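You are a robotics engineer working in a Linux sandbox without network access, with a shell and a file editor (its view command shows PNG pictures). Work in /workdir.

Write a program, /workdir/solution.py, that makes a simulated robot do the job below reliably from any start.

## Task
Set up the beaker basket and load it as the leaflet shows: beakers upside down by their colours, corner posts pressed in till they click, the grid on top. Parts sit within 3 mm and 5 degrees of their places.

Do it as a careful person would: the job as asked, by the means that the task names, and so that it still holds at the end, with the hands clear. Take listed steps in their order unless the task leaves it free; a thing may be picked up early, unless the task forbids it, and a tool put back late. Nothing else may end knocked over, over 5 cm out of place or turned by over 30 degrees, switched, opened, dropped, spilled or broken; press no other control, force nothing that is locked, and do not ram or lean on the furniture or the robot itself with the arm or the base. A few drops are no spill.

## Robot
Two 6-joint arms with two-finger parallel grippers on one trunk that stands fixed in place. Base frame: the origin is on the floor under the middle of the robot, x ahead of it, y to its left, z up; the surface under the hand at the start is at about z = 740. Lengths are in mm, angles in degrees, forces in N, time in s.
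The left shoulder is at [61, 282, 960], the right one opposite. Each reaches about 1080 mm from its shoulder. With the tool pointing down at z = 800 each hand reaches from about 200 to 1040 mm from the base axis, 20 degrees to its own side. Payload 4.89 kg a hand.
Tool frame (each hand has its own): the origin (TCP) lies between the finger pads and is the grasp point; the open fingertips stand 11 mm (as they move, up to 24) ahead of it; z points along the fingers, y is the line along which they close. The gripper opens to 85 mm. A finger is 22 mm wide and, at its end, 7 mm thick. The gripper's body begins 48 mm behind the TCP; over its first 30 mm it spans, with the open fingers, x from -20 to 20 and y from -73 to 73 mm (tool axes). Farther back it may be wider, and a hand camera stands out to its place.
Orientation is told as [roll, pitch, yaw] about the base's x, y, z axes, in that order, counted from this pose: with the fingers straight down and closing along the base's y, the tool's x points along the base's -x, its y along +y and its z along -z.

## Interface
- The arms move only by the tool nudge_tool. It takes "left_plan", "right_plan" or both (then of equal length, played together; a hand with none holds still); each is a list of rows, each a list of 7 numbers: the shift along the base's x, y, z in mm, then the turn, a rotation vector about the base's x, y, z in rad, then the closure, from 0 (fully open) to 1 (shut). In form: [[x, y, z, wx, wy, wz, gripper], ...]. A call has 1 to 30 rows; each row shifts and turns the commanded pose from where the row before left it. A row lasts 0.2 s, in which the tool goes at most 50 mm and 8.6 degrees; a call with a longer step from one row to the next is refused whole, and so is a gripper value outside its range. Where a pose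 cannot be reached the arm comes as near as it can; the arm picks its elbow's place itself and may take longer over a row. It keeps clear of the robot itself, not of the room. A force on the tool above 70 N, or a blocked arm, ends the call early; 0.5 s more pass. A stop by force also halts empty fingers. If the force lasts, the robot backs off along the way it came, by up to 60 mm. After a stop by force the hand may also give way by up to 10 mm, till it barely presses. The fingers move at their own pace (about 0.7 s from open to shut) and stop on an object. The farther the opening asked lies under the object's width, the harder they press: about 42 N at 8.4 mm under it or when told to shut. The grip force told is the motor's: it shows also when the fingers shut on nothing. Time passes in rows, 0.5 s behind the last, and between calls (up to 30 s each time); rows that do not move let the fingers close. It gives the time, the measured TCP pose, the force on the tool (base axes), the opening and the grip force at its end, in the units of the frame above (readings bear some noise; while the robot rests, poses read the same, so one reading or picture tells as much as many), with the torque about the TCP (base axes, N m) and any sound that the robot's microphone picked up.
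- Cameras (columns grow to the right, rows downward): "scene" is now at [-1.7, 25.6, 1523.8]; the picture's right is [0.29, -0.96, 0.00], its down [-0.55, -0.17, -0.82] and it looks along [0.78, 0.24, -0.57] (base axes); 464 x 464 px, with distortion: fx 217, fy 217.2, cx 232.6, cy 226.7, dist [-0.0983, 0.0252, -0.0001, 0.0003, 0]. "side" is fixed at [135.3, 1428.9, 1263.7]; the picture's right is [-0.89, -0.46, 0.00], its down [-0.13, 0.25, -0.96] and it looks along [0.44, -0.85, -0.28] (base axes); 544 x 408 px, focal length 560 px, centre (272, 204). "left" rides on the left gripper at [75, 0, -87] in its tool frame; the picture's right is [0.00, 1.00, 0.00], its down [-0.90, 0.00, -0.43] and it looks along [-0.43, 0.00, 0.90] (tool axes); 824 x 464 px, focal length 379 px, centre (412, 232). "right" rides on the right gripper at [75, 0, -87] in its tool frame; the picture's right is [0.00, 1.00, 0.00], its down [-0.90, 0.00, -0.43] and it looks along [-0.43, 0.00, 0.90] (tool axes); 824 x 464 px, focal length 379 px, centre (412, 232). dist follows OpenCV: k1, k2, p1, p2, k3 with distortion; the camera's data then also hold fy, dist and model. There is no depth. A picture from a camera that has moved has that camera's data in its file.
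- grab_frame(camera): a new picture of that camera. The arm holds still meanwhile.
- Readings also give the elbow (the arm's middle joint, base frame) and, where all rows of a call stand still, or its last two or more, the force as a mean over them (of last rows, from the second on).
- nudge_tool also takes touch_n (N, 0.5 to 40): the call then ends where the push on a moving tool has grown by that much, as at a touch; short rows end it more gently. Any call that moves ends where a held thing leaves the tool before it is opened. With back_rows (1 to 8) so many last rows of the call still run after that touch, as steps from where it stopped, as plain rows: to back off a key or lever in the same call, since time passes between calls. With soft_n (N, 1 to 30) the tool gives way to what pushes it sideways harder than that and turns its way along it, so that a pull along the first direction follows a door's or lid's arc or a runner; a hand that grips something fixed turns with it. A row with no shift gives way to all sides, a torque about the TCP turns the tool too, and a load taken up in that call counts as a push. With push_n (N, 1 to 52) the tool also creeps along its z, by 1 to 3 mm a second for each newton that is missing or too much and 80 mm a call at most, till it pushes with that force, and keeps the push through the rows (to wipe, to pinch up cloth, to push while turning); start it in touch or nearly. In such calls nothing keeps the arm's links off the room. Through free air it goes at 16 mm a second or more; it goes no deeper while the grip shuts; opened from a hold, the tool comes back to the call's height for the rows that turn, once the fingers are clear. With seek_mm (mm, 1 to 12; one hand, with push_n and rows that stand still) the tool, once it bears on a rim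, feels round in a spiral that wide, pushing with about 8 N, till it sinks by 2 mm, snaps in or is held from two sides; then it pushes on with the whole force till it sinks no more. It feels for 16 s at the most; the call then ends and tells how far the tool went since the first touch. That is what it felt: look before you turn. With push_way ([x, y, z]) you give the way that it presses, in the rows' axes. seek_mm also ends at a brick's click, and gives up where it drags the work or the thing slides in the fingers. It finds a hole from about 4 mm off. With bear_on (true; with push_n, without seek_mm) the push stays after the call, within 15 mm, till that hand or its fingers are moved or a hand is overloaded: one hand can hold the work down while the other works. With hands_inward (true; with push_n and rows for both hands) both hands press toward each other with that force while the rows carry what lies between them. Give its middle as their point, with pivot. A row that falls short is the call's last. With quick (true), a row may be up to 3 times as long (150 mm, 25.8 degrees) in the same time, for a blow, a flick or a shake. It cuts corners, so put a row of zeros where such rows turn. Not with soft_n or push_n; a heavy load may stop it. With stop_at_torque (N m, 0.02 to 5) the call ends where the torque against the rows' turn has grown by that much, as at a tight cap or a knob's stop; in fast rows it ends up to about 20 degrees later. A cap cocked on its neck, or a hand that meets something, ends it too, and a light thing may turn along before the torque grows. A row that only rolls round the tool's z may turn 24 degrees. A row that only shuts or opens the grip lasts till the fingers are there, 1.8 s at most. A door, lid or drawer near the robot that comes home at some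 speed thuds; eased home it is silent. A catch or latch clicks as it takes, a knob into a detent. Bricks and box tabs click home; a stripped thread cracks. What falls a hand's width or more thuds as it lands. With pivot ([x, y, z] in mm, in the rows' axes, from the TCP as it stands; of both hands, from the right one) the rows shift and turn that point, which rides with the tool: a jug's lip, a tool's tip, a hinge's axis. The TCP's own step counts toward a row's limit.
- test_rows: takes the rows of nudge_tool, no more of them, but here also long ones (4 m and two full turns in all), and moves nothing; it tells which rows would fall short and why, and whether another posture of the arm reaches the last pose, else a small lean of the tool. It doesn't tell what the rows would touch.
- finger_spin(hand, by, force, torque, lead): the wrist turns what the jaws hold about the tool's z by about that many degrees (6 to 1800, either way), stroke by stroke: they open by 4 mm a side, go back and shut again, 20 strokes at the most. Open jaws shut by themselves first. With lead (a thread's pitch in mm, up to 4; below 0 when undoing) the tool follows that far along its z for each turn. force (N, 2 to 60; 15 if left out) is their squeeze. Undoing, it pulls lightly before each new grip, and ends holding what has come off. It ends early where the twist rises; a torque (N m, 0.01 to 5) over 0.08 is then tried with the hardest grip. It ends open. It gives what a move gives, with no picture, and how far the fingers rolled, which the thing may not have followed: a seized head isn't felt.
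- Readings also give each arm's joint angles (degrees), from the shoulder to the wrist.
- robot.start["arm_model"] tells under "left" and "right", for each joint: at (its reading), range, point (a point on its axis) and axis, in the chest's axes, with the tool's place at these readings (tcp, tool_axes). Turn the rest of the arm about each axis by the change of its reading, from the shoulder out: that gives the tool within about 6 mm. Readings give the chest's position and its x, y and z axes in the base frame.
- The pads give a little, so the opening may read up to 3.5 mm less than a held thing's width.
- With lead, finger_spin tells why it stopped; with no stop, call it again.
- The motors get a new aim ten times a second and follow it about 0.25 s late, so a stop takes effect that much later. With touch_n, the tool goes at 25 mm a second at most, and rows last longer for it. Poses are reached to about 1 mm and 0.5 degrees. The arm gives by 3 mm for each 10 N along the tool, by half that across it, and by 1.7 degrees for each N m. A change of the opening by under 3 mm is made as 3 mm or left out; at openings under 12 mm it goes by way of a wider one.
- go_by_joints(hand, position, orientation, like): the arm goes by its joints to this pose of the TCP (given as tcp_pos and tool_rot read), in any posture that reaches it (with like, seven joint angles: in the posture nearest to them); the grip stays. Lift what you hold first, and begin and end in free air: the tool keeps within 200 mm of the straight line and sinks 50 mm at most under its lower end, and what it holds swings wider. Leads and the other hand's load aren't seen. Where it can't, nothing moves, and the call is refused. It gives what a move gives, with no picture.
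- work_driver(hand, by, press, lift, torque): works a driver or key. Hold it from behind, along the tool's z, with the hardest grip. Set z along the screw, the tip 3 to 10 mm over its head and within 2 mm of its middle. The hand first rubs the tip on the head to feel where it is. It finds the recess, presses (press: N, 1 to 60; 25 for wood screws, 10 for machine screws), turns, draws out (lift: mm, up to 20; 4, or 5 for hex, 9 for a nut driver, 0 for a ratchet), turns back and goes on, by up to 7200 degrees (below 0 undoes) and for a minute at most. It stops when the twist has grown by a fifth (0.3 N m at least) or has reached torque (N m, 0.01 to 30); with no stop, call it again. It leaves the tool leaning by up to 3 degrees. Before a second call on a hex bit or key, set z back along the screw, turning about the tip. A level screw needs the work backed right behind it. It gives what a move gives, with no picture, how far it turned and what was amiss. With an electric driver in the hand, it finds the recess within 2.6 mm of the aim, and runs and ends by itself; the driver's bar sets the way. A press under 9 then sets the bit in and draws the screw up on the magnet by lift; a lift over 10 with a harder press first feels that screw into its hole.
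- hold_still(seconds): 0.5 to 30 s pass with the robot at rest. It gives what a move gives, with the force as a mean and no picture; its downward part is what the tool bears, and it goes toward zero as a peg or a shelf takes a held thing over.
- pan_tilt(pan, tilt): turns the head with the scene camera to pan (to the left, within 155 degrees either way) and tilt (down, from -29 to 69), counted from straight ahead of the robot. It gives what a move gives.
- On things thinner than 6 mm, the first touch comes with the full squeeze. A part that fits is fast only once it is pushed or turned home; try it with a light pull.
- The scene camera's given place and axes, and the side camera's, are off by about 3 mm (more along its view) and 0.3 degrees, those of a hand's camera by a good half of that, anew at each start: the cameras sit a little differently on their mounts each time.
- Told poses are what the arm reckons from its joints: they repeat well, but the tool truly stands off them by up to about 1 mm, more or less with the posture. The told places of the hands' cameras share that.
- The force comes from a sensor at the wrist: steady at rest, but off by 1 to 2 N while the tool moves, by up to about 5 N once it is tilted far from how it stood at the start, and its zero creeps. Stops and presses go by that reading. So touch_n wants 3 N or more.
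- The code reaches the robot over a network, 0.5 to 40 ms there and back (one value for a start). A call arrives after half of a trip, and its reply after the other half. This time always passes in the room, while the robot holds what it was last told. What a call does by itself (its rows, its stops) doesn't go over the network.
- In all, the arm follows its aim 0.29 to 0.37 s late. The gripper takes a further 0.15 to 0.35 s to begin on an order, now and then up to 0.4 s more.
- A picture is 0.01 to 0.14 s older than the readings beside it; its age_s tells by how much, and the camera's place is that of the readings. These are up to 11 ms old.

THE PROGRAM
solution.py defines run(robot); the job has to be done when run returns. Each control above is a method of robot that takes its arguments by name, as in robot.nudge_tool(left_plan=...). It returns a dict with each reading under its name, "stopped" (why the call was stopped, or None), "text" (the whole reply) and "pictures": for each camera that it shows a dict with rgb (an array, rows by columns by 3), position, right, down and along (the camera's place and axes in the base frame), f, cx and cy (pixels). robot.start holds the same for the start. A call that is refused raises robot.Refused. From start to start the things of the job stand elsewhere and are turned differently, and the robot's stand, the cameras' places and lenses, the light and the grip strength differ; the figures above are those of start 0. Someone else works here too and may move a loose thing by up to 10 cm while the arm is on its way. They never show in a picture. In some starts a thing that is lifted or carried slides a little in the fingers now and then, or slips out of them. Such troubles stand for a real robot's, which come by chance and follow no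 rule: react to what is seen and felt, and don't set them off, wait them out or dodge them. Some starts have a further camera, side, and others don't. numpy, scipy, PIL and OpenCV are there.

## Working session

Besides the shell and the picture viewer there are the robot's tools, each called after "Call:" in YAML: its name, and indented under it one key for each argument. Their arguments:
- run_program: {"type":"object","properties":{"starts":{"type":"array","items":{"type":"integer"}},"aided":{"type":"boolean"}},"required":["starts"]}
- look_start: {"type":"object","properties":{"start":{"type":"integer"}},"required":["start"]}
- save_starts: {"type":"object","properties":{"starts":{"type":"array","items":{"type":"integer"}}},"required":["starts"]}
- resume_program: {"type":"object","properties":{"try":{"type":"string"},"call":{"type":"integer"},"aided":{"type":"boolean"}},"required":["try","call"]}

Start 0 reads:
time_s: 0.0
left_tcp_pos: [699.3, 288.5, 1036.4]
left_tool_rot: [0.0, 0.0, 0.0]
left_ft_force: [0.1, 0.0, -0.2]
left_torque: [0.0, 0.01, 0.0]
left_grip_width: 85.3
left_finger_force: 0.0
left_joint angles: [-0.2, 21.3, 0.0, 80.2, 101.5, 90.0, -0.2]
left_elbow: [213.9, 413.9, 1356.0]
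right_tcp_pos: [542.9, -139.2, 1096.3]
right_tool_rot: [0.1, 0.0, -0.2]
right_ft_force: [0.2, 0.0, -0.1]
right_torque: [-0.01, 0.02, 0.0]
right_grip_width: 85.3
right_finger_force: 0.0
right_joint angles: [16.3, 7.1, 0.0, 89.3, 96.4, 89.9, 16.4]
right_elbow: [108.2, -399.1, 1382.1]
chest position: [-0.1, -0.1, 960.0]
chest axes: [[1.0, -0.0004, 0.0], [0.0004, 1.0, 0.0], [0.0, 0.0, 1.0]]
head pan, tilt: [16.9, 35.0]
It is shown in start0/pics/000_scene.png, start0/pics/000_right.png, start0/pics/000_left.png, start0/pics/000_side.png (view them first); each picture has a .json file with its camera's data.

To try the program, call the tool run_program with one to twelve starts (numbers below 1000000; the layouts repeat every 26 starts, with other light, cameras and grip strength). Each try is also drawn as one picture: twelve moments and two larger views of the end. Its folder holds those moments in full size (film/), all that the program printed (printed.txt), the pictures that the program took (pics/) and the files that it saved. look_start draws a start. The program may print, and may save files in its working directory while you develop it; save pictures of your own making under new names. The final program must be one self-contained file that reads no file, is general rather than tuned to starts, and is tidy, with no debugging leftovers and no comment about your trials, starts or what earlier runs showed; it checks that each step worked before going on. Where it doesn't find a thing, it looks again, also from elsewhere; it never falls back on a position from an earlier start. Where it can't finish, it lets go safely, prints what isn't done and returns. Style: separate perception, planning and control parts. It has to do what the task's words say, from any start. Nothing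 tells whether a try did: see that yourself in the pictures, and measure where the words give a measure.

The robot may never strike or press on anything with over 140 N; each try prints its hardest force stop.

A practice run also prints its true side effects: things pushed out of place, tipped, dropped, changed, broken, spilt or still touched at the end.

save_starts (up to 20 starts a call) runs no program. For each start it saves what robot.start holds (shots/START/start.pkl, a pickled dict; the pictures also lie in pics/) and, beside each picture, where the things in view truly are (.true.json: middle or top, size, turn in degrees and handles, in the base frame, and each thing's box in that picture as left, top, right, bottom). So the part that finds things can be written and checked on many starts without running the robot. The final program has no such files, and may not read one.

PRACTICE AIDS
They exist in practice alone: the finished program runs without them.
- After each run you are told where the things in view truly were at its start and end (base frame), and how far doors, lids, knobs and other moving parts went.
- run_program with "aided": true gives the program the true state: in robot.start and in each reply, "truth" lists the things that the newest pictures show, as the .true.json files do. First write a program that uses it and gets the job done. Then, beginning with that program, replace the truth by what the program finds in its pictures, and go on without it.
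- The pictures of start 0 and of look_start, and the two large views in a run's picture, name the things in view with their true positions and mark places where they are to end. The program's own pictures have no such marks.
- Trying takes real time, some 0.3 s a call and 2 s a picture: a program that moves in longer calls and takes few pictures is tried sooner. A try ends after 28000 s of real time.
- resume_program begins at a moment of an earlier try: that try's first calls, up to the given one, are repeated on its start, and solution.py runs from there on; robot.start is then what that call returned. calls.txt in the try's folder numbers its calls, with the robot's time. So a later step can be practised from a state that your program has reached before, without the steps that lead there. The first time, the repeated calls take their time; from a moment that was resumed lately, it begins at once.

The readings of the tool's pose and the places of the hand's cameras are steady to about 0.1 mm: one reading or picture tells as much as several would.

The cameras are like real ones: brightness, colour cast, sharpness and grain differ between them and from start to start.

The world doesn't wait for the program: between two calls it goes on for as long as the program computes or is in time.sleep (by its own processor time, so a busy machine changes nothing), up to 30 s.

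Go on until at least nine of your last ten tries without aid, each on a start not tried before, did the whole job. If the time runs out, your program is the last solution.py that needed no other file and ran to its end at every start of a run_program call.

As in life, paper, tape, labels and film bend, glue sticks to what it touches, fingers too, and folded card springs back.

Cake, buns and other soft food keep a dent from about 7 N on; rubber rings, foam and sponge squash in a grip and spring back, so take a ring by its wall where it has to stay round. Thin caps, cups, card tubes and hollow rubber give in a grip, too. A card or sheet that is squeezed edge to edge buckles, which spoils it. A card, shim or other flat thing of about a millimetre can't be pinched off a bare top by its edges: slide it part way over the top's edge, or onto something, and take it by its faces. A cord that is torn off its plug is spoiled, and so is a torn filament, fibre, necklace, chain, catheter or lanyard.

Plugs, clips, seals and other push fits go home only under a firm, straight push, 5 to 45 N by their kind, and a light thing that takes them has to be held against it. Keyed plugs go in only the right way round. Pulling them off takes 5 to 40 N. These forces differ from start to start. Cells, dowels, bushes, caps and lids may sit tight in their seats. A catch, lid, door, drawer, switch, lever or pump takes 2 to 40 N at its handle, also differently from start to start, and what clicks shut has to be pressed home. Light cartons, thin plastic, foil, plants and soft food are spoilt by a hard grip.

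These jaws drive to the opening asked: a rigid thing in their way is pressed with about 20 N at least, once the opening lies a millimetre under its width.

```bash
cd /workdir; ls -laR . | head -50; cat start0/pics/*.json; nproc; free -g; python3 -c "import cv2, scipy, numpy; print(cv2.__version__, scipy.__version__, numpy.__version__)"
```

```text
.:
total 16
drwxr-xr-x  4 agent agent 4096 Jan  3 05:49 .
drwxr-xr-x 22 root  root  4096 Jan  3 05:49 ..
drwxr-xr-x  2 agent agent 4096 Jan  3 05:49 pics
drwxr-xr-x  3 agent agent 4096 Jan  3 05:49 start0

./pics:
total 8
drwxr-xr-x 2 agent agent 4096 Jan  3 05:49 .
drwxr-xr-x 4 agent agent 4096 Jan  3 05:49 ..

./start0:
total 12
drwxr-xr-x 3 agent agent 4096 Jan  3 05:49 .
drwxr-xr-x 4 agent agent 4096 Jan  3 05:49 ..
drwxr-xr-x 2 agent agent 4096 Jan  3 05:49 pics

./start0/pics:
total 1864
drwxr-xr-x 2 agent agent   4096 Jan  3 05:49 .
drwxr-xr-x 3 agent agent   4096 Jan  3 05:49 ..
-rw-r--r-- 1 agent agent    192 Jan  1  1970 000_left.json
-rw-r--r-- 1 agent agent 535465 Jan  1  1970 000_left.png
-rw-r--r-- 1 agent agent    194 Jan  1  1970 000_right.json
-rw-r--r-- 1 agent agent 579382 Jan  1  1970 000_right.png
-rw-r--r-- 1 agent agent    272 Jan  1  1970 000_scene.json
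-rw-r--r-- 1 agent agent 376203 Jan  1  1970 000_scene.png
-rw-r--r-- 1 agent agent    196 Jan  1  1970 000_side.json
-rw-r--r-- 1 agent agent 385150 Jan  1  1970 000_side.png
{"position": [623.9, 289.2, 1124.6], "right": [-0.0005, 1.0, 0.0012], "down": [0.902, -0.0001, 0.4317], "along": [0.4317, 0.0013, -0.902], "f": 379.3, "cx": 412.0, "cy": 232.0, "age_s": 0.047}{"position": [468.5, -137.3, 1183.7], "right": [0.0019, 1.0, 0.0019], "down": [0.9019, -0.0025, 0.4319], "along": [0.4319, 0.0008, -0.9019], "f": 379.3, "cx": 412.0, "cy": 232.0, "age_s": 0.045}{"position": [-1.7, 25.6, 1523.8], "right": [0.2896, -0.9572, 0.0], "down": [-0.5494, -0.1662, -0.8189], "along": [0.7838, 0.2371, -0.574], "f": 217.0, "cx": 232.6, "cy": 226.7, "fy": 217.2, "dist": [-0.0983, 0.0252, -0.0001, 0.0003, 0], "model": "radial", "age_s": 0.031}{"position": [135.3, 1428.9, 1263.7], "right": [-0.8876, -0.4606, 0.0], "down": [-0.128, 0.2467, -0.9606], "along": [0.4425, -0.8526, -0.278], "f": 560.5, "cx": 272.0, "cy": 204.0, "age_s": 0.051}2
               total        used        free      shared  buff/cache   available
Mem:               3           0           3           0           0           3
Swap:              0           0           0
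4.12.0 1.16.1 2.3.5
```

View /workdir/start0/pics/000_scene.png

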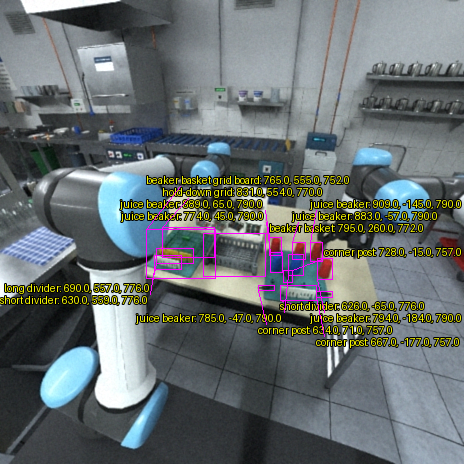

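View /workdir/start0/pics/000_right.png

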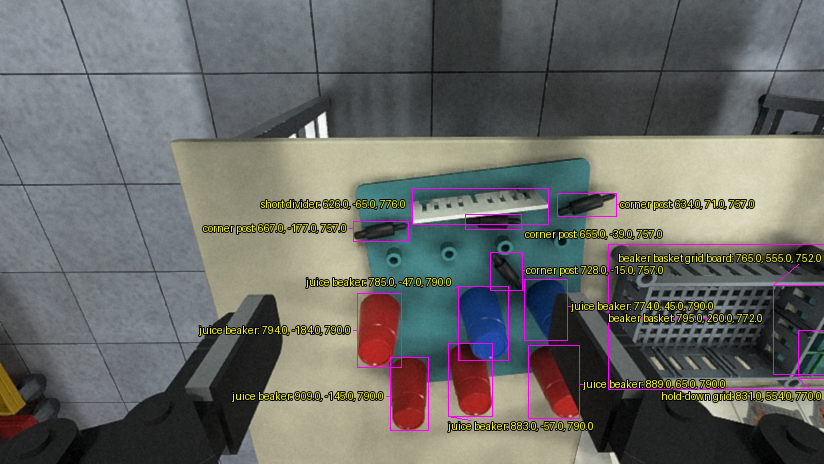

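View /workdir/start0/pics/000_left.png

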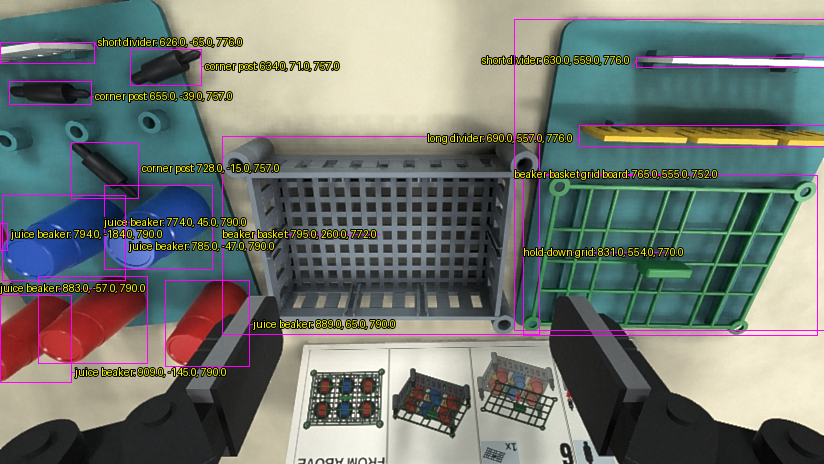

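View /workdir/start0/pics/000_side.png

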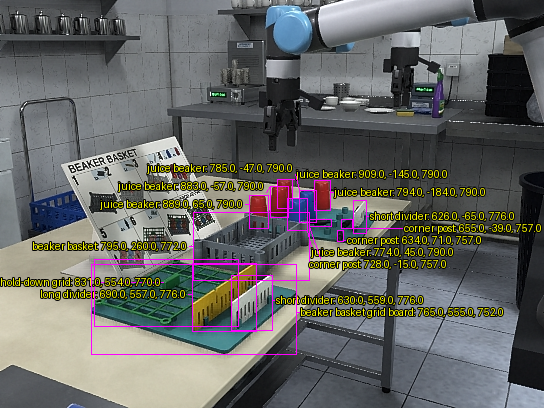

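Call:
save_starts:
  starts: [0,1,2,3,4,5,6,7,8,9,10,11,12]

```text
shots/0: start.pkl, pics/000_scene.true.json, pics/000_right.true.json, pics/000_left.true.json, pics/000_side.true.json
shots/1: start.pkl, pics/000_scene.true.json, pics/000_right.true.json, pics/000_left.true.json, pics/000_side.true.json
shots/2: start.pkl, pics/000_scene.true.json, pics/000_right.true.json, pics/000_left.true.json, pics/000_side.true.json
shots/3: start.pkl, pics/000_scene.true.json, pics/000_right.true.json, pics/000_left.true.json, pics/000_side.true.json
shots/4: start.pkl, pics/000_scene.true.json, pics/000_right.true.json, pics/000_left.true.json, pics/000_side.true.json
shots/5: start.pkl, pics/000_scene.true.json, pics/000_right.true.json, pics/000_left.true.json, pics/000_side.true.json
shots/6: start.pkl, pics/000_scene.true.json, pics/000_right.true.json, pics/000_left.true.json, pics/000_side.true.json
shots/7: start.pkl, pics/000_scene.true.json, pics/000_right.true.json, pics/000_left.true.json, pics/000_side.true.json
shots/8: start.pkl, pics/000_scene.true.json, pics/000_right.true.json, pics/000_left.true.json, pics/000_side.true.json
shots/9: start.pkl, pics/000_scene.true.json, pics/000_right.true.json, pics/000_left.true.json, pics/000_side.true.json
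shots/10: start.pkl, pics/000_scene.true.json, pics/000_right.true.json, pics/000_left.true.json, pics/000_side.true.json
shots/11: start.pkl, pics/000_scene.true.json, pics/000_right.true.json, pics/000_left.true.json, pics/000_side.true.json
shots/12: start.pkl, pics/000_scene.true.json, pics/000_right.true.json, pics/000_left.true.json, pics/000_side.true.json
```

Call:
look_start:
  start: 1

```text
time_s: 0.0
left_tcp_pos: [681.8, 391.5, 1032.3]
left_tool_rot: [0.0, 0.0, -0.1]
left_ft_force: [0.0, 0.1, 0.1]
left_torque: [0.0, 0.0, 0.0]
left_grip_width: 85.0
left_finger_force: 0.2
left_joint angles: [-9.8, 17.3, 0.0, 86.2, 103.5, 90.0, -10.0]
left_elbow: [185.9, 435.0, 1366.0]
right_tcp_pos: [550.5, -103.9, 1096.9]
right_tool_rot: [0.1, -0.1, -0.1]
right_ft_force: [0.1, 0.0, -0.1]
right_torque: [0.0, 0.01, -0.01]
right_grip_width: 85.0
right_finger_force: 0.1
right_joint angles: [19.5, 10.5, 0.0, 85.2, 95.9, 90.0, 19.6]
right_elbow: [131.0, -387.0, 1378.1]
chest position: [0.1, 0.0, 960.1]
chest axes: [[1.0, -0.0004, 0.0], [0.0004, 1.0, 0.0], [0.0, 0.0, 1.0]]
head pan, tilt: [17.6, 46.8]
pictures: runs/002_start1/pics/000_scene.png, runs/002_start1/pics/000_right.png, runs/002_start1/pics/000_left.png, runs/002_start1/pics/000_side.png
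```

```bash
cd /workdir; ls shots/0/pics; cat shots/0/pics/000_left.true.json; echo; cat shots/0/pics/000_side.true.json; python3 -c "
import pickle
d=pickle.load(open('shots/0/start.pkl','rb'))
for k,v in d.items():
    if k=='pictures':
        for c,p in v.items(): print(c,{a:(b if a!='rgb' else b.shape) for a,b in p.items()})
    else: print(k,repr(v))
"
```

```text
000_left.json
000_left.png
000_left.true.json
000_right.json
000_right.png
000_right.true.json
000_scene.json
000_scene.png
000_scene.true.json
000_side.json
000_side.png
000_side.true.json
{"time_s": 0.0, "things": [{"name": "beaker basket", "centre": [795.0, 260.0, 772.0], "size": [270.0, 194.0, 64.0], "yaw": -90.0, "tilt": 0, "foot_top_z": [740.0, 804.0], "box": [222, 136, 539, 334]}, {"name": "long divider", "centre": [690.0, 557.0, 776.0], "size": [222.0, 4.0, 56.0], "yaw": -91.0, "tilt": 0, "foot_top_z": [748.0, 804.0], "box": [579, 125, 824, 146]}, {"name": "short divider", "centre": [630.0, 559.0, 776.0], "size": [146.0, 4.0, 56.0], "yaw": -91.0, "tilt": 0, "foot_top_z": [748.0, 804.0], "box": [636, 57, 824, 67]}, {"name": "short divider", "centre": [626.0, -65.0, 776.0], "size": [146.0, 4.0, 56.0], "yaw": -83.0, "tilt": 0, "foot_top_z": [748.0, 804.0], "box": [0, 42, 94, 63]}, {"name": "juice beaker", "centre": [883.0, -57.0, 790.0], "size": [58.0, 58.0, 85.0], "yaw": -69.0, "tilt": 0, "foot_top_z": [748.0, 833.0], "box": [38, 276, 147, 363]}, {"name": "juice beaker", "centre": [774.0, 45.0, 790.0], "size": [58.0, 58.0, 85.0], "yaw": -83.0, "tilt": 0, "foot_top_z": [748.0, 833.0], "box": [104, 185, 212, 269]}, {"name": "juice beaker", "centre": [794.0, -184.0, 790.0], "size": [58.0, 58.0, 85.0], "yaw": 31.0, "tilt": 0, "foot_top_z": [748.0, 833.0], "box": [0, 223, 7, 250]}, {"name": "juice beaker",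 "centre": [909.0, -145.0, 790.0], "size": [58.0, 58.0, 85.0], "yaw": -103.0, "tilt": 0, "foot_top_z": [748.0, 833.0], "box": [0, 295, 71, 382]}, {"name": "juice beaker", "centre": [785.0, -47.0, 790.0], "size": [58.0, 58.0, 85.0], "yaw": -83.0, "tilt": 0, "foot_top_z": [748.0, 833.0], "box": [2, 195, 125, 280]}, {"name": "juice beaker", "centre": [889.0, 65.0, 790.0], "size": [58.0, 58.0, 85.0], "yaw": -6.0, "tilt": 0, "foot_top_z": [748.0, 833.0], "box": [165, 280, 249, 366]}, {"name": "hold-down grid", "centre": [831.0, 554.0, 770.0], "size": [267.0, 191.0, 27.0], "yaw": -91.0, "tilt": 0, "foot_top_z": [757.0, 784.0], "box": [523, 175, 817, 335]}, {"name": "corner post", "centre": [634.0, 71.0, 757.0], "size": [18.0, 18.0, 68.0], "yaw": 19.0, "tilt": 90, "foot_top_z": [746.0, 767.0], "box": [130, 49, 201, 85]}, {"name": "corner post", "centre": [728.0, -15.0, 757.0], "size": [18.0, 18.0, 68.0], "yaw": -51.0, "tilt": 90, "foot_top_z": [746.0, 767.0], "box": [71, 142, 138, 198]}, {"name": "corner post", "centre": [655.0, -39.0, 757.0], "size": [18.0, 18.0, 68.0], "yaw": -2.0, "tilt": 90, "foot_top_z": [746.0, 767.0], "box": [9, 81, 91, 104]}, {"name": "corner post", "centre": [667.0, -177.0, 757.0], "size": [18.0, 18.0, 68.0], "yaw": 12.0, "tilt": 90, "foot_top_z": [746.0, 767.0]}, {"name": "beaker basket grid board", "centre": [765.0, 555.0, 752.0], "size": [280.0, 330.0, 24.0], "yaw": -91.0, "tilt": 0, "foot_top_z": [740.0, 764.0], "box": [514, 19, 824, 330]}]}
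{"time_s": 0.0, "things": [{"name": "beaker basket", "centre": [795.0, 260.0, 772.0], "size": [270.0, 194.0, 64.0], "yaw": -90.0, "tilt": 0, "foot_top_z": [740.0, 804.0], "box": [193, 212, 309, 280]}, {"name": "long divider", "centre": [690.0, 557.0, 776.0], "size": [222.0, 4.0, 56.0], "yaw": -91.0, "tilt": 0, "foot_top_z": [748.0, 804.0], "box": [192, 263, 256, 331]}, {"name": "short divider", "centre": [630.0, 559.0, 776.0], "size": [146.0, 4.0, 56.0], "yaw": -91.0, "tilt": 0, "foot_top_z": [748.0, 804.0], "box": [231, 275, 272, 330]}, {"name": "short divider", "centre": [626.0, -65.0, 776.0], "size": [146.0, 4.0, 56.0], "yaw": -83.0, "tilt": 0, "foot_top_z": [748.0, 804.0], "box": [353, 200, 366, 233]}, {"name": "juice beaker", "centre": [883.0, -57.0, 790.0], "size": [58.0, 58.0, 85.0], "yaw": -69.0, "tilt": 0, "foot_top_z": [748.0, 833.0], "box": [270, 186, 288, 217]}, {"name": "juice beaker", "centre": [774.0, 45.0, 790.0], "size": [58.0, 58.0, 85.0], "yaw": -83.0, "tilt": 0, "foot_top_z": [748.0, 833.0], "box": [287, 198, 307, 230]}, {"name": "juice beaker", "centre": [794.0, -184.0, 790.0], "size": [58.0, 58.0, 85.0], "yaw": 31.0, "tilt": 0, "foot_top_z": [748.0, 833.0], "box": [314, 180, 330, 210]}, {"name": "juice beaker", "centre": [909.0, -145.0, 790.0], "size": [58.0, 58.0, 85.0], "yaw": -103.0, "tilt": 0, "foot_top_z": [748.0, 833.0], "box": [277, 179, 292, 208]}, {"name": "juice beaker", "centre": [785.0, -47.0, 790.0], "size": [58.0, 58.0, 85.0], "yaw": -83.0, "tilt": 0, "foot_top_z": [748.0, 833.0], "box": [299, 190, 316, 222]}, {"name": "juice beaker", "centre": [889.0, 65.0, 790.0], "size": [58.0, 58.0, 85.0], "yaw": -6.0, "tilt": 0, "foot_top_z": [748.0, 833.0], "box": [249, 195, 268, 228]}, {"name": "hold-down grid", "centre": [831.0, 554.0, 770.0],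 "size": [267.0, 191.0, 27.0], "yaw": -91.0, "tilt": 0, "foot_top_z": [757.0, 784.0], "box": [94, 259, 238, 326]}, {"name": "corner post", "centre": [634.0, 71.0, 757.0], "size": [18.0, 18.0, 68.0], "yaw": 19.0, "tilt": 90, "foot_top_z": [746.0, 767.0], "box": [337, 230, 343, 241]}, {"name": "corner post", "centre": [728.0, -15.0, 757.0], "size": [18.0, 18.0, 68.0], "yaw": -51.0, "tilt": 90, "foot_top_z": [746.0, 767.0], "box": [309, 219, 331, 226]}, {"name": "corner post", "centre": [655.0, -39.0, 757.0], "size": [18.0, 18.0, 68.0], "yaw": -2.0, "tilt": 90, "foot_top_z": [746.0, 767.0], "box": [341, 219, 352, 228]}, {"name": "corner post", "centre": [667.0, -177.0, 757.0], "size": [18.0, 18.0, 68.0], "yaw": 12.0, "tilt": 90, "foot_top_z": [746.0, 767.0]}, {"name": "beaker basket grid board", "centre": [765.0, 555.0, 752.0], "size": [280.0, 330.0, 24.0], "yaw": -91.0, "tilt": 0, "foot_top_z": [740.0, 764.0], "box": [91, 264, 296, 354]}]}stopped None
text 'time_s: 0.0\nleft_tcp_pos: [699.3, 288.5, 1036.4]\nleft_tool_rot: [0.0, 0.0, 0.0]\nleft_ft_force: [0.1, 0.0, -0.2]\nleft_torque: [0.0, 0.01, 0.0]\nleft_grip_width: 85.3\nleft_finger_force: 0.0\nleft_joint angles: [-0.2, 21.3, 0.0, 80.2, 101.5, 90.0, -0.2]\nleft_elbow: [213.9, 413.9, 1356.0]\nright_tcp_pos: [542.9, -139.2, 1096.3]\nright_tool_rot: [0.1, 0.0, -0.2]\nright_ft_force: [0.2, 0.0, -0.1]\nright_torque: [-0.01, 0.02, 0.0]\nright_grip_width: 85.3\nright_finger_force: 0.0\nright_joint angles: [16.3, 7.1, 0.0, 89.3, 96.4, 89.9, 16.4]\nright_elbow: [108.2, -399.1, 1382.1]\nchest position: [-0.1, -0.1, 960.0]\nchest axes: [[1.0, -0.0004, 0.0], [0.0004, 1.0, 0.0], [0.0, 0.0, 1.0]]\nhead pan, tilt: [16.9, 35.0]'
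time_s 0.0
left_tcp_pos [699.3, 288.5, 1036.4]
left_tool_rot [0.0, 0.0, 0.0]
left_ft_force [0.1, 0.0, -0.2]
left_torque [0.0, 0.01, 0.0]
left_grip_width 85.3
left_finger_force 0.0
left_joint angles [-0.2, 21.3, 0.0, 80.2, 101.5, 90.0, -0.2]
left_elbow [213.9, 413.9, 1356.0]
right_tcp_pos [542.9, -139.2, 1096.3]
right_tool_rot [0.1, 0.0, -0.2]
right_ft_force [0.2, 0.0, -0.1]
right_torque [-0.01, 0.02, 0.0]
right_grip_width 85.3
right_finger_force 0.0
right_joint angles [16.3, 7.1, 0.0, 89.3, 96.4, 89.9, 16.4]
right_elbow [108.2, -399.1, 1382.1]
chest position [-0.1, -0.1, 960.0]
chest axes [[1.0, -0.0004, 0.0], [0.0004, 1.0, 0.0], [0.0, 0.0, 1.0]]
head pan, tilt [16.9, 35.0]
scene {'position': array([  -1.7,   25.6, 1523.8]), 'right': array([ 0.2896, -0.9572,  0.    ]), 'down': array([-0.5494, -0.1662, -0.8189]), 'along': array([ 0.7838,  0.2371, -0.574 ]), 'f': 217.0, 'cx': 232.6, 'cy': 226.7, 'fy': 217.2, 'dist': array([-0.0983,  0.0252, -0.0001,  0.0003,  0.    ]), 'model': 'radial', 'age_s': 0.031, 'rgb': (464, 464, 3)}
right {'position': array([ 468.5, -137.3, 1183.7]), 'right': array([0.0019, 1.    , 0.0019]), 'down': array([ 0.9019, -0.0025,  0.4319]), 'along': array([ 4.319e-01,  8.000e-04, -9.019e-01]), 'f': 379.3, 'cx': 412.0, 'cy': 232.0, 'age_s': 0.045, 'rgb': (464, 824, 3)}
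left {'position': array([ 623.9,  289.2, 1124.6]), 'right': array([-5.0e-04,  1.0e+00,  1.2e-03]), 'down': array([ 9.020e-01, -1.000e-04,  4.317e-01]), 'along': array([ 0.4317,  0.0013, -0.902 ]), 'f': 379.3, 'cx': 412.0, 'cy': 232.0, 'age_s': 0.047, 'rgb': (464, 824, 3)}
side {'position': array([ 135.3, 1428.9, 1263.7]), 'right': array([-0.8876, -0.4606,  0.    ]), 'down': array([-0.128 ,  0.2467, -0.9606]), 'along': array([ 0.4425, -0.8526, -0.278 ]), 'f': 560.5, 'cx': 272.0, 'cy': 204.0, 'age_s': 0.051, 'rgb': (408, 544, 3)}
arm_model {'left': {'at': [-0.23, 21.26, 0.01, 80.17, 101.46, 90.02, -0.24], 'range': [[-170.0, 170.0], [-95.0, 112.0], [0.0, 0.0], [2.0, 164.0], [-66.0, 273.0], [-170.0, 170.0], [-175.0, 175.0]], 'point': [[60.0, 420.0, 0.0], [60.6, 282.0, 0.0], [60.6, 282.0, 0.0], [214.1, 413.6, 396.1], [598.4, 415.2, 318.4], [598.9, 288.2, 318.4], [698.9, 288.6, 218.4]], 'axis': [[0.0, 0.0, -1.0], [-0.004, 1.0, 0.0], [0.0, 0.0, 0.0], [-0.004, 1.0, 0.0], [0.004, -1.0, 0.0], [1.0, 0.004, 0.0005], [-0.0005, -0.0004, 1.0]], 'slides': [False, False, False, False, False, False, False], 'tcp': [699.0, 288.7, 76.4], 'tool_axes': [[-1.0, 0.0002, -0.0005], [0.0002, 1.0, 0.0004], [0.0005, 0.0004, -1.0]]}, 'right': {'at': [16.3, 7.11, 0.0, 89.25, 96.42, 89.93, 16.44], 'range': [[-170.0, 170.0], [-95.0, 112.0], [0.0, 0.0], [2.0, 164.0], [-66.0, 273.0], [-170.0, 170.0], [-175.0, 175.0]], 'point': [[60.0, -420.0, 0.0], [21.3, -287.5, 0.0], [21.3, -287.5, 0.0], [108.5, -398.5, 421.7], [482.4, -289.2, 378.3], [446.8, -167.3, 378.3], [542.8, -139.1, 278.4]], 'axis': [[0.0, 0.0, 1.0], [-0.2807, 0.9598, 0.0], [0.0, 0.0, 0.0], [-0.2807, 0.9598, 0.0], [0.2807, -0.9598, 0.0], [-0.9598, -0.2807, -0.0011], [0.0007, 0.0016, -1.0]], 'slides': [False, False, False, False, False, False, False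], 'tcp': [542.9, -138.8, 136.4], 'tool_axes': [[-1.0, 0.0024, -0.0007], [0.0024, 1.0, 0.0016], [0.0007, 0.0016, -1.0]]}}
```

Call:
save_starts:
  starts: [13,14,15,16,17,18,19,20,21,22,23,24,25]

```text
shots/13: start.pkl, pics/000_scene.true.json, pics/000_right.true.json, pics/000_left.true.json, pics/000_side.true.json
shots/14: start.pkl, pics/000_scene.true.json, pics/000_right.true.json, pics/000_left.true.json, pics/000_side.true.json
shots/15: start.pkl, pics/000_scene.true.json, pics/000_right.true.json, pics/000_left.true.json, pics/000_side.true.json
shots/16: start.pkl, pics/000_scene.true.json, pics/000_right.true.json, pics/000_left.true.json, pics/000_side.true.json
shots/17: start.pkl, pics/000_scene.true.json, pics/000_right.true.json, pics/000_left.true.json, pics/000_side.true.json
shots/18: start.pkl, pics/000_scene.true.json, pics/000_right.true.json, pics/000_left.true.json, pics/000_side.true.json
shots/19: start.pkl, pics/000_scene.true.json, pics/000_right.true.json, pics/000_left.true.json, pics/000_side.true.json
shots/20: start.pkl, pics/000_scene.true.json, pics/000_right.true.json, pics/000_left.true.json, pics/000_side.true.json
shots/21: start.pkl, pics/000_scene.true.json, pics/000_right.true.json, pics/000_left.true.json, pics/000_side.true.json
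shots/22: start.pkl, pics/000_scene.true.json, pics/000_right.true.json, pics/000_left.true.json, pics/000_side.true.json
shots/23: start.pkl, pics/000_scene.true.json, pics/000_right.true.json, pics/000_left.true.json, pics/000_side.true.json
shots/24: start.pkl, pics/000_scene.true.json, pics/000_right.true.json, pics/000_left.true.json, pics/000_side.true.json
shots/25: start.pkl, pics/000_scene.true.json, pics/000_right.true.json, pics/000_left.true.json, pics/000_side.true.json
```

```bash
cd /workdir; mkdir -p dev; cat > dev/list.py <<'E'
import json,glob,pickle
for s in range(26):
    T={}
    for f in glob.glob(f'shots/{s}/pics/*.true.json'):
        for t in json.load(open(f))['things']:
            T[(t['name'],tuple(t['centre']))]=t
    d=pickle.load(open(f'shots/{s}/start.pkl','rb'))
    print('==',s,d['left_tcp_pos'],d['right_tcp_pos'],d['head pan, tilt'],d['chest position'],list(d['pictures']))
    for k in sorted(T):
        t=T[k]
        print('   ',t['name'],t['centre'],t['size'] if s<1 or t['name'] not in('corner post','juice beaker') else '',t['yaw'],t['tilt'],t['foot_top_z'],{a:b for a,b in t.items() if a not in('name','centre','size','yaw','tilt','foot_top_z','box')} or '')
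E
python3 dev/list.py > dev/list.txt; head -120 dev/list.txt; grep -E '^==|beaker basket \[' dev/list.txt
```

```text
== 0 [699.3, 288.5, 1036.4] [542.9, -139.2, 1096.3] [16.9, 35.0] [-0.1, -0.1, 960.0] ['scene', 'right', 'left', 'side']
    beaker basket [795.0, 260.0, 772.0] [270.0, 194.0, 64.0] -90.0 0 [740.0, 804.0] 
    beaker basket grid board [765.0, 555.0, 752.0] [280.0, 330.0, 24.0] -91.0 0 [740.0, 764.0] 
    corner post [634.0, 71.0, 757.0] [18.0, 18.0, 68.0] 19.0 90 [746.0, 767.0] 
    corner post [655.0, -39.0, 757.0] [18.0, 18.0, 68.0] -2.0 90 [746.0, 767.0] 
    corner post [667.0, -177.0, 757.0] [18.0, 18.0, 68.0] 12.0 90 [746.0, 767.0] 
    corner post [728.0, -15.0, 757.0] [18.0, 18.0, 68.0] -51.0 90 [746.0, 767.0] 
    hold-down grid [831.0, 554.0, 770.0] [267.0, 191.0, 27.0] -91.0 0 [757.0, 784.0] 
    juice beaker [774.0, 45.0, 790.0] [58.0, 58.0, 85.0] -83.0 0 [748.0, 833.0] 
    juice beaker [785.0, -47.0, 790.0] [58.0, 58.0, 85.0] -83.0 0 [748.0, 833.0] 
    juice beaker [794.0, -184.0, 790.0] [58.0, 58.0, 85.0] 31.0 0 [748.0, 833.0] 
    juice beaker [883.0, -57.0, 790.0] [58.0, 58.0, 85.0] -69.0 0 [748.0, 833.0] 
    juice beaker [889.0, 65.0, 790.0] [58.0, 58.0, 85.0] -6.0 0 [748.0, 833.0] 
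    juice beaker [909.0, -145.0, 790.0] [58.0, 58.0, 85.0] -103.0 0 [748.0, 833.0] 
    long divider [690.0, 557.0, 776.0] [222.0, 4.0, 56.0] -91.0 0 [748.0, 804.0] 
    short divider [626.0, -65.0, 776.0] [146.0, 4.0, 56.0] -83.0 0 [748.0, 804.0] 
    short divider [630.0, 559.0, 776.0] [146.0, 4.0, 56.0] -91.0 0 [748.0, 804.0] 
== 1 [681.8, 391.5, 1032.3] [550.5, -103.9, 1096.9] [17.6, 46.8] [0.1, 0.0, 960.1] ['scene', 'right', 'left', 'side']
    beaker basket [809.0, 300.0, 772.0] [270.0, 194.0, 64.0] 13.0 0 [740.0, 804.0] 
    beaker basket grid board [825.0, 599.0, 752.0] [280.0, 330.0, 24.0] -90.0 0 [740.0, 764.0] 
    corner post [631.0, -98.0, 750.0]  54.0 96 [735.0, 766.0] 
    corner post [726.0, 60.0, 757.0]  -56.0 90 [746.0, 769.0] 
    corner post [726.0, 121.0, 757.0]  -55.0 90 [746.0, 767.0] 
    corner post [753.0, -2.0, 757.0]  60.0 90 [746.0, 767.0] 
    hold-down grid [891.0, 599.0, 770.0] [267.0, 191.0, 27.0] -90.0 0 [757.0, 784.0] 
    juice beaker [801.0, -93.0, 790.0]  -103.0 0 [748.0, 833.0] 
    juice beaker [845.0, 5.0, 790.0]  -90.0 0 [748.0, 833.0] 
    juice beaker [845.0, 97.0, 790.0]  -90.0 0 [748.0, 833.0] 
    juice beaker [931.0, -101.0, 790.0]  -81.0 0 [748.0, 833.0] 
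    juice beaker [937.0, 5.0, 790.0]  -90.0 0 [748.0, 833.0] 
    juice beaker [937.0, 97.0, 790.0]  -90.0 0 [748.0, 833.0] 
    long divider [750.0, 599.0, 776.0] [222.0, 4.0, 56.0] -90.0 0 [748.0, 804.0] 
    short divider [685.0, 5.0, 776.0] [146.0, 4.0, 56.0] -90.0 0 [748.0, 804.0] 
    short divider [690.0, 599.0, 776.0] [146.0, 4.0, 56.0] -90.0 0 [748.0, 804.0] 
== 2 [641.6, 242.3, 1067.0] [661.1, -255.6, 1011.1] [10.1, 44.3] [-0.0, -0.1, 960.0] ['scene', 'right', 'left', 'side']
    beaker basket [835.0, 208.0, 772.0] [270.0, 194.0, 64.0] -88.0 0 [740.0, 804.0] 
    beaker basket beaker board [766.0, -96.0, 752.0] [280.0, 330.0, 25.0] -92.0 0 [740.0, 765.0] 
    corner post [680.0, -255.0, 750.0]  139.0 86 [735.0, 765.0] 
    corner post [706.0, 38.0, 757.0]  91.0 90 [746.0, 767.0] 
    corner post [710.0, -81.0, 757.0]  87.0 90 [746.0, 767.0] 
    corner post [735.0, -150.0, 757.0]  -61.0 90 [746.0, 767.0] 
    hold-down grid [882.0, 594.0, 770.0] [267.0, 191.0, 27.0] 8.0 4 [748.0, 792.0] 
    juice beaker [759.0, 2.0, 790.0]  178.0 0 [748.0, 833.0] 
    juice beaker [787.0, -189.0, 790.0]  -92.0 0 [748.0, 833.0] 
    juice beaker [791.0, -97.0, 790.0]  -92.0 0 [748.0, 833.0] 
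    juice beaker [883.0, -101.0, 790.0]  -92.0 0 [748.0, 833.0] 
    juice beaker [904.0, -11.0, 790.0]  -137.0 0 [748.0, 833.0] 
    juice beaker [960.0, -186.0, 786.0]  -69.0 8 [739.0, 834.0] 
    long divider [697.0, 524.0, 776.0] [222.0, 4.0, 56.0] -93.0 0 [748.0, 804.0] 
    short divider [631.0, -91.0, 776.0] [146.0, 4.0, 56.0] -92.0 0 [748.0, 804.0] 
    short divider [637.0, 528.0, 776.0] [146.0, 4.0, 56.0] -93.0 0 [748.0, 804.0] 
== 3 [598.7, 322.8, 998.9] [512.1, -227.7, 1038.6] [12.4, 49.2] [0.2, -0.0, 960.0] ['scene', 'right', 'left', 'side']
    beaker basket [835.0, 208.0, 772.0] [270.0, 194.0, 64.0] -90.0 0 [740.0, 804.0] 
    beaker basket grid board [770.0, 515.0, 752.0] [280.0, 330.0, 24.0] -90.0 0 [740.0, 764.0] 
    corner post [686.0, 89.0, 749.0]  -81.0 90 [738.0, 760.0] 
    corner post [687.0, -214.0, 783.0]  -92.0 0 [749.0, 817.0] 
    corner post [721.0, -74.0, 757.0]  -5.0 90 [748.0, 766.0] 
    corner post [732.0, -126.0, 757.0]  -29.0 90 [748.0, 766.0] 
    hold-down grid [836.0, 515.0, 770.0] [267.0, 191.0, 27.0] -90.0 0 [757.0, 784.0] 
    juice beaker [753.0, -210.0, 790.0]  -180.0 0 [748.0, 833.0] 
    juice beaker [785.0, -113.0, 790.0]  -92.0 0 [748.0, 833.0] 
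    juice beaker [812.0, -23.0, 790.0]  178.0 0 [748.0, 833.0] 
    juice beaker [891.0, -143.0, 790.0]  -165.0 0 [748.0, 833.0] 
    juice beaker [900.0, -29.0, 790.0]  33.0 0 [748.0, 833.0] 
    juice beaker [1090.0, -103.0, 782.0]  -14.0 0 [740.0, 825.0] 
    long divider [695.0, 515.0, 776.0] [222.0, 4.0, 56.0] -90.0 0 [748.0, 804.0] 
    short divider [625.0, -106.0, 776.0] [146.0, 4.0, 56.0] -92.0 0 [748.0, 804.0] 
    short divider [635.0, 515.0, 776.0] [146.0, 4.0, 56.0] -90.0 0 [748.0, 804.0] 
== 4 [624.0, 190.7, 1018.7] [485.9, -279.3, 1075.9] [3.9, 52.2] [0.1, -0.1, 960.0] ['scene', 'right', 'left', 'side']
    beaker basket [812.0, 151.0, 772.0] [270.0, 194.0, 64.0] -90.0 0 [740.0, 804.0] 
    beaker basket grid board [763.0, 455.0, 752.0] [280.0, 330.0, 24.0] -91.0 0 [740.0, 764.0] 
    corner post [688.0, -144.0, 757.0]  100.0 90 [748.0, 766.0] 
    corner post [698.0, -81.0, 757.0]  -123.0 90 [748.0, 766.0] 
    corner post [728.0, -174.0, 757.0]  28.0 90 [748.0, 766.0] 
    corner post [738.0, -278.0, 757.0]  18.0 90 [748.0, 766.0] 
    hold-down grid [829.0, 454.0, 770.0] [267.0, 191.0, 27.0] -91.0 0 [757.0, 784.0] 
    juice beaker [771.0, -36.0, 790.0]  -93.0 0 [748.0, 833.0] 
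    juice beaker [789.0, -153.0, 790.0]  -86.0 0 [748.0, 833.0] 
    juice beaker [810.0, -270.0, 790.0]  180.0 0 [748.0, 833.0] 
    juice beaker [874.0, -54.0, 790.0]  -86.0 0 [748.0, 833.0] 
    juice beaker [881.0, -146.0, 790.0]  -86.0 0 [748.0, 833.0] 
    juice beaker [926.0, -231.0, 790.0]  50.0 0 [748.0, 833.0] 
    long divider [688.0, 455.0, 776.0] [222.0, 4.0, 56.0] -91.0 0 [748.0, 804.0] 
    short divider [628.0, 456.0, 776.0] [146.0, 4.0, 56.0] -91.0 0 [748.0, 804.0] 
    short divider [630.0, -165.0, 776.0] [146.0, 4.0, 56.0] -86.0 0 [748.0, 804.0] 
== 5 [545.5, 288.9, 1044.1] [619.8, -340.8, 1025.0] [10.1, 50.2] [0.0, -0.2, 960.1] ['scene', 'right', 'left', 'side']
    beaker basket [762.0, 198.0, 772.0] [270.0, 194.0, 64.0] -6.0 0 [740.0, 804.0] 
    beaker basket beaker board [767.0, -105.0, 752.0] [280.0, 330.0, 25.0] -95.0 0 [740.0, 765.0] 
    corner post [656.0, -211.0, 757.0]  -76.0 90 [748.0, 766.0] 
    corner post [658.0, -142.0, 757.0]  5.0 90 [748.0, 766.0] 
    corner post [670.0, -78.0, 757.0]  68.0 90 [748.0, 766.0] 
    corner post [671.0, -7.0, 757.0]  -7.0 90 [748.0, 766.0] 
    hold-down grid [832.0, 553.0, 770.0] [267.0, 191.0, 27.0] -85.0 0 [757.0, 784.0] 
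    juice beaker [769.0, -229.0, 790.0]  61.0 0 [748.0, 833.0] 
    juice beaker [792.0, -107.0, 790.0]  -95.0 0 [748.0, 833.0] 
    juice beaker [803.0, 10.0, 790.0]  -161.0 0 [748.0, 833.0] 
    juice beaker [884.0, -115.0, 790.0]  -95.0 0 [748.0, 833.0] 
    juice beaker [891.0, -23.0, 790.0]  -95.0 0 [748.0, 833.0] 
    juice beaker [906.0, -209.0, 790.0]  -37.0 0 [748.0, 833.0] 
    long divider [691.0, 541.0, 776.0] [222.0, 4.0, 56.0] -85.0 0 [748.0, 804.0] 
    short divider [632.0, 536.0, 776.0] [146.0, 4.0, 56.0] -85.0 0 [748.0, 804.0] 
    short divider [633.0, -94.0, 776.0] [146.0, 4.0, 56.0] -95.0 0 [748.0, 804.0] 
== 6 [550.7, 242.0, 1061.8] [505.9, -241.6, 1035.9] [11.7, 40.7] [0.1, -0.0, 960.0] ['scene', 'right', 'left', 'side']
    beaker basket [816.0, 161.0, 772.0] [270.0, 194.0, 64.0] -85.0 0 [740.0, 804.0] 
    beaker basket beaker board [770.0, -145.0, 752.0] [280.0, 330.0, 25.0] -90.0 0 [740.0, 765.0] 
    corner post [628.0, -17.0, 757.0]  -159.0 90 [748.0, 766.0] 
    corner post [640.0, -252.0, 757.0]  74.0 90 [748.0, 766.0] 
    corner post [680.0, -120.0, 757.0]  14.0 90 [748.0, 766.0] 
    corner post [722.0, -95.0, 757.0]  -1.0 90 [748.0, 766.0] 
    hold-down grid [842.0, 469.0, 770.0] [267.0, 191.0, 27.0] -91.0 0 [757.0, 784.0] 
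    juice beaker [778.0, -274.0, 790.0]  94.0 0 [748.0, 833.0] 
    juice beaker [795.0, -145.0, 790.0]  -90.0 0 [748.0, 833.0] 
    juice beaker [795.0, -53.0, 790.0]  -90.0 0 [748.0, 833.0] 
    juice beaker [887.0, -53.0, 790.0]  -90.0 0 [748.0, 833.0] 
    juice beaker [917.0, -152.0, 790.0]  166.0 0 [748.0, 833.0] 
    juice beaker [919.0, -249.0, 790.0]  170.0 0 [748.0, 833.0] 
    long divider [701.0, 472.0, 776.0] [222.0, 4.0, 56.0] -91.0 0 [748.0, 804.0] 
    short divider [635.0, -145.0, 776.0] [146.0, 4.0, 56.0] -90.0 0 [748.0, 804.0] 
    short divider [641.0, 473.0, 776.0] [146.0, 4.0, 56.0] -91.0 0 [748.0, 804.0] 
== 7 [613.9, 208.3, 1015.7] [512.0, -350.5, 1034.6] [4.1, 43.1] [-0.1, -0.1, 960.0] ['scene', 'right', 'left', 'side']
== 0 [699.3, 288.5, 1036.4] [542.9, -139.2, 1096.3] [16.9, 35.0] [-0.1, -0.1, 960.0] ['scene', 'right', 'left', 'side']
    beaker basket [795.0, 260.0, 772.0] [270.0, 194.0, 64.0] -90.0 0 [740.0, 804.0] 
== 1 [681.8, 391.5, 1032.3] [550.5, -103.9, 1096.9] [17.6, 46.8] [0.1, 0.0, 960.1] ['scene', 'right', 'left', 'side']
    beaker basket [809.0, 300.0, 772.0] [270.0, 194.0, 64.0] 13.0 0 [740.0, 804.0] 
== 2 [641.6, 242.3, 1067.0] [661.1, -255.6, 1011.1] [10.1, 44.3] [-0.0, -0.1, 960.0] ['scene', 'right', 'left', 'side']
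    beaker basket [835.0, 208.0, 772.0] [270.0, 194.0, 64.0] -88.0 0 [740.0, 804.0] 
== 3 [598.7, 322.8, 998.9] [512.1, -227.7, 1038.6] [12.4, 49.2] [0.2, -0.0, 960.0] ['scene', 'right', 'left', 'side']
    beaker basket [835.0, 208.0, 772.0] [270.0, 194.0, 64.0] -90.0 0 [740.0, 804.0] 
== 4 [624.0, 190.7, 1018.7] [485.9, -279.3, 1075.9] [3.9, 52.2] [0.1, -0.1, 960.0] ['scene', 'right', 'left', 'side']
    beaker basket [812.0, 151.0, 772.0] [270.0, 194.0, 64.0] -90.0 0 [740.0, 804.0] 
== 5 [545.5, 288.9, 1044.1] [619.8, -340.8, 1025.0] [10.1, 50.2] [0.0, -0.2, 960.1] ['scene', 'right', 'left', 'side']
    beaker basket [762.0, 198.0, 772.0] [270.0, 194.0, 64.0] -6.0 0 [740.0, 804.0] 
== 6 [550.7, 242.0, 1061.8] [505.9, -241.6, 1035.9] [11.7, 40.7] [0.1, -0.0, 960.0] ['scene', 'right', 'left', 'side']
    beaker basket [816.0, 161.0, 772.0] [270.0, 194.0, 64.0] -85.0 0 [740.0, 804.0] 
== 7 [613.9, 208.3, 1015.7] [512.0, -350.5, 1034.6] [4.1, 43.1] [-0.1, -0.1, 960.0] ['scene', 'right', 'left', 'side']
    beaker basket [801.0, 103.0, 772.0] [270.0, 194.0, 64.0] -89.0 0 [740.0, 804.0] 
== 8 [622.9, 227.6, 1090.0] [695.6, -325.9, 1038.3] [11.3, 46.1] [0.0, 0.3, 959.8] ['scene', 'right', 'left', 'side']
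    beaker basket [838.0, 207.0, 772.0] [270.0, 194.0, 64.0] -90.0 0 [740.0, 804.0] 
== 9 [539.6, 151.1, 1071.5] [569.2, -269.4, 1067.9] [9.0, 45.4] [-0.1, -0.0, 960.0] ['scene', 'right', 'left', 'side']
    beaker basket [771.0, 172.0, 772.0] [270.0, 194.0, 64.0] -87.0 0 [740.0, 804.0] 
== 10 [629.6, 417.9, 1017.5] [549.0, -113.0, 1029.1] [16.5, 42.6] [-0.2, 0.1, 960.0] ['scene', 'right', 'left', 'side']
    beaker basket [869.0, 306.0, 772.0] [270.0, 194.0, 64.0] -90.0 0 [740.0, 804.0] 
== 11 [572.2, 325.2, 1023.1] [553.4, -89.3, 1052.6] [15.6, 47.6] [0.1, 0.0, 959.9] ['scene', 'right', 'left', 'side']
    beaker basket [747.0, 323.0, 772.0] [270.0, 194.0, 64.0] -154.0 0 [740.0, 804.0] 
== 12 [597.8, 340.1, 1034.5] [668.8, -340.5, 1053.5] [10.4, 33.0] [-0.0, -0.1, 959.8] ['scene', 'right', 'left', 'side']
    beaker basket [838.0, 221.0, 772.0] [270.0, 194.0, 64.0] -177.0 0 [740.0, 804.0] 
== 13 [598.4, 229.4, 1015.8] [575.9, -405.7, 1021.0] [7.8, 44.3] [-0.1, 0.2, 960.1] ['scene', 'right', 'left', 'side']
    beaker basket [781.0, 111.0, 772.0] [270.0, 194.0, 64.0] -90.0 0 [740.0, 804.0] 
== 14 [568.1, 252.5, 1047.6] [611.0, -249.8, 1071.5] [5.3, 46.9] [-0.1, 0.1, 959.9] ['scene', 'right', 'left', 'side']
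    beaker basket [814.0, 169.0, 772.0] [270.0, 194.0, 64.0] 173.0 0 [740.0, 804.0] 
== 15 [655.9, 241.8, 1069.9] [710.0, -342.1, 1011.5] [9.3, 44.2] [0.1, -0.0, 959.9] ['scene', 'right', 'left', 'side']
    beaker basket [793.0, 164.0, 772.0] [270.0, 194.0, 64.0] -167.0 0 [740.0, 804.0] 
== 16 [518.1, 329.3, 1041.5] [546.6, -121.5, 1090.2] [6.6, 53.2] [0.0, -0.1, 960.1] ['scene', 'right', 'left', 'side']
    beaker basket [845.0, 260.0, 772.0] [270.0, 194.0, 64.0] -90.0 0 [740.0, 804.0] 
== 17 [560.0, 227.5, 1029.5] [527.6, -286.3, 1008.7] [6.3, 47.4] [0.1, -0.0, 959.8] ['scene', 'right', 'left', 'side']
    beaker basket [823.0, 156.0, 772.0] [270.0, 194.0, 64.0] -84.0 0 [740.0, 804.0] 
== 18 [517.1, 216.8, 1090.1] [667.6, -291.8, 996.6] [7.7, 32.9] [-0.2, -0.0, 960.1] ['scene', 'right', 'left', 'side']
    beaker basket [794.0, 170.0, 772.0] [270.0, 194.0, 64.0] -90.0 0 [740.0, 804.0] 
== 19 [662.2, 215.1, 1055.7] [592.0, -240.1, 1033.0] [10.6, 47.3] [0.1, 0.1, 960.1] ['scene', 'right', 'left', 'side']
    beaker basket [780.0, 149.0, 772.0] [270.0, 194.0, 64.0] -93.0 0 [740.0, 804.0] 
== 20 [538.3, 157.3, 1068.9] [520.9, -208.5, 1017.7] [8.3, 45.0] [-0.0, -0.1, 959.9] ['scene', 'right', 'left', 'side']
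    beaker basket [799.0, 164.0, 772.0] [270.0, 194.0, 64.0] -9.0 0 [740.0, 804.0] 
== 21 [616.4, 214.9, 1036.5] [658.9, -283.3, 1077.8] [13.7, 45.5] [0.1, 0.1, 960.1] ['scene', 'right', 'left', 'side']
    beaker basket [796.0, 219.0, 772.0] [270.0, 194.0, 64.0] -85.0 0 [740.0, 804.0] 
== 22 [537.0, 325.8, 992.1] [541.8, -142.0, 1072.5] [13.5, 53.5] [-0.0, 0.1, 959.9] ['scene', 'right', 'left', 'side']
    beaker basket [762.0, 313.0, 772.0] [270.0, 194.0, 64.0] 162.0 0 [740.0, 804.0] 
== 23 [535.8, 163.3, 1060.8] [628.7, -233.0, 996.4] [5.9, 39.2] [-0.0, -0.1, 960.0] ['scene', 'right', 'left', 'side']
    beaker basket [828.0, 172.0, 772.0] [270.0, 194.0, 64.0] -98.0 0 [740.0, 804.0] 
== 24 [525.5, 289.3, 1059.9] [642.0, -226.0, 1039.6] [17.9, 48.7] [0.1, -0.1, 959.9] ['scene', 'right', 'left', 'side']
    beaker basket [834.0, 245.0, 772.0] [270.0, 194.0, 64.0] -85.0 0 [740.0, 804.0] 
== 25 [635.4, 146.6, 993.8] [623.2, -424.5, 1088.5] [6.0, 44.0] [0.1, -0.2, 960.0] ['scene', 'right', 'left', 'side']
    beaker basket [819.0, 120.0, 772.0] [270.0, 194.0, 64.0] -90.0 0 [740.0, 804.0] 
```

```bash
cd /workdir; cat > dev/mont.py <<'E'
import sys,cv2,numpy as np
out=sys.argv[1]; cols=int(sys.argv[2]); sc=float(sys.argv[3]); fs=sys.argv[4:]
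ims=[]
for f in fs:
    im=cv2.imread(f); im=cv2.resize(im,None,fx=sc,fy=sc,interpolation=cv2.INTER_AREA if sc<1 else cv2.INTER_CUBIC)
    cv2.putText(im,f[-40:],(3,12),0,0.4,(0,255,255),1); ims.append(im)
h=max(i.shape[0] for i in ims); w=max(i.shape[1] for i in ims)
rows=(len(ims)+cols-1)//cols
M=np.zeros((rows*h,cols*w,3),np.uint8)
for k,i in enumerate(ims): M[k//cols*h:k//cols*h+i.shape[0],k%cols*w:k%cols*w+i.shape[1]]=i
cv2.imwrite(out,M)
E
python3 dev/mont.py /tmp/m.png 2 1 shots/{1,2,3,4}/pics/000_{right,left}.png
```

```text
(no output)
```

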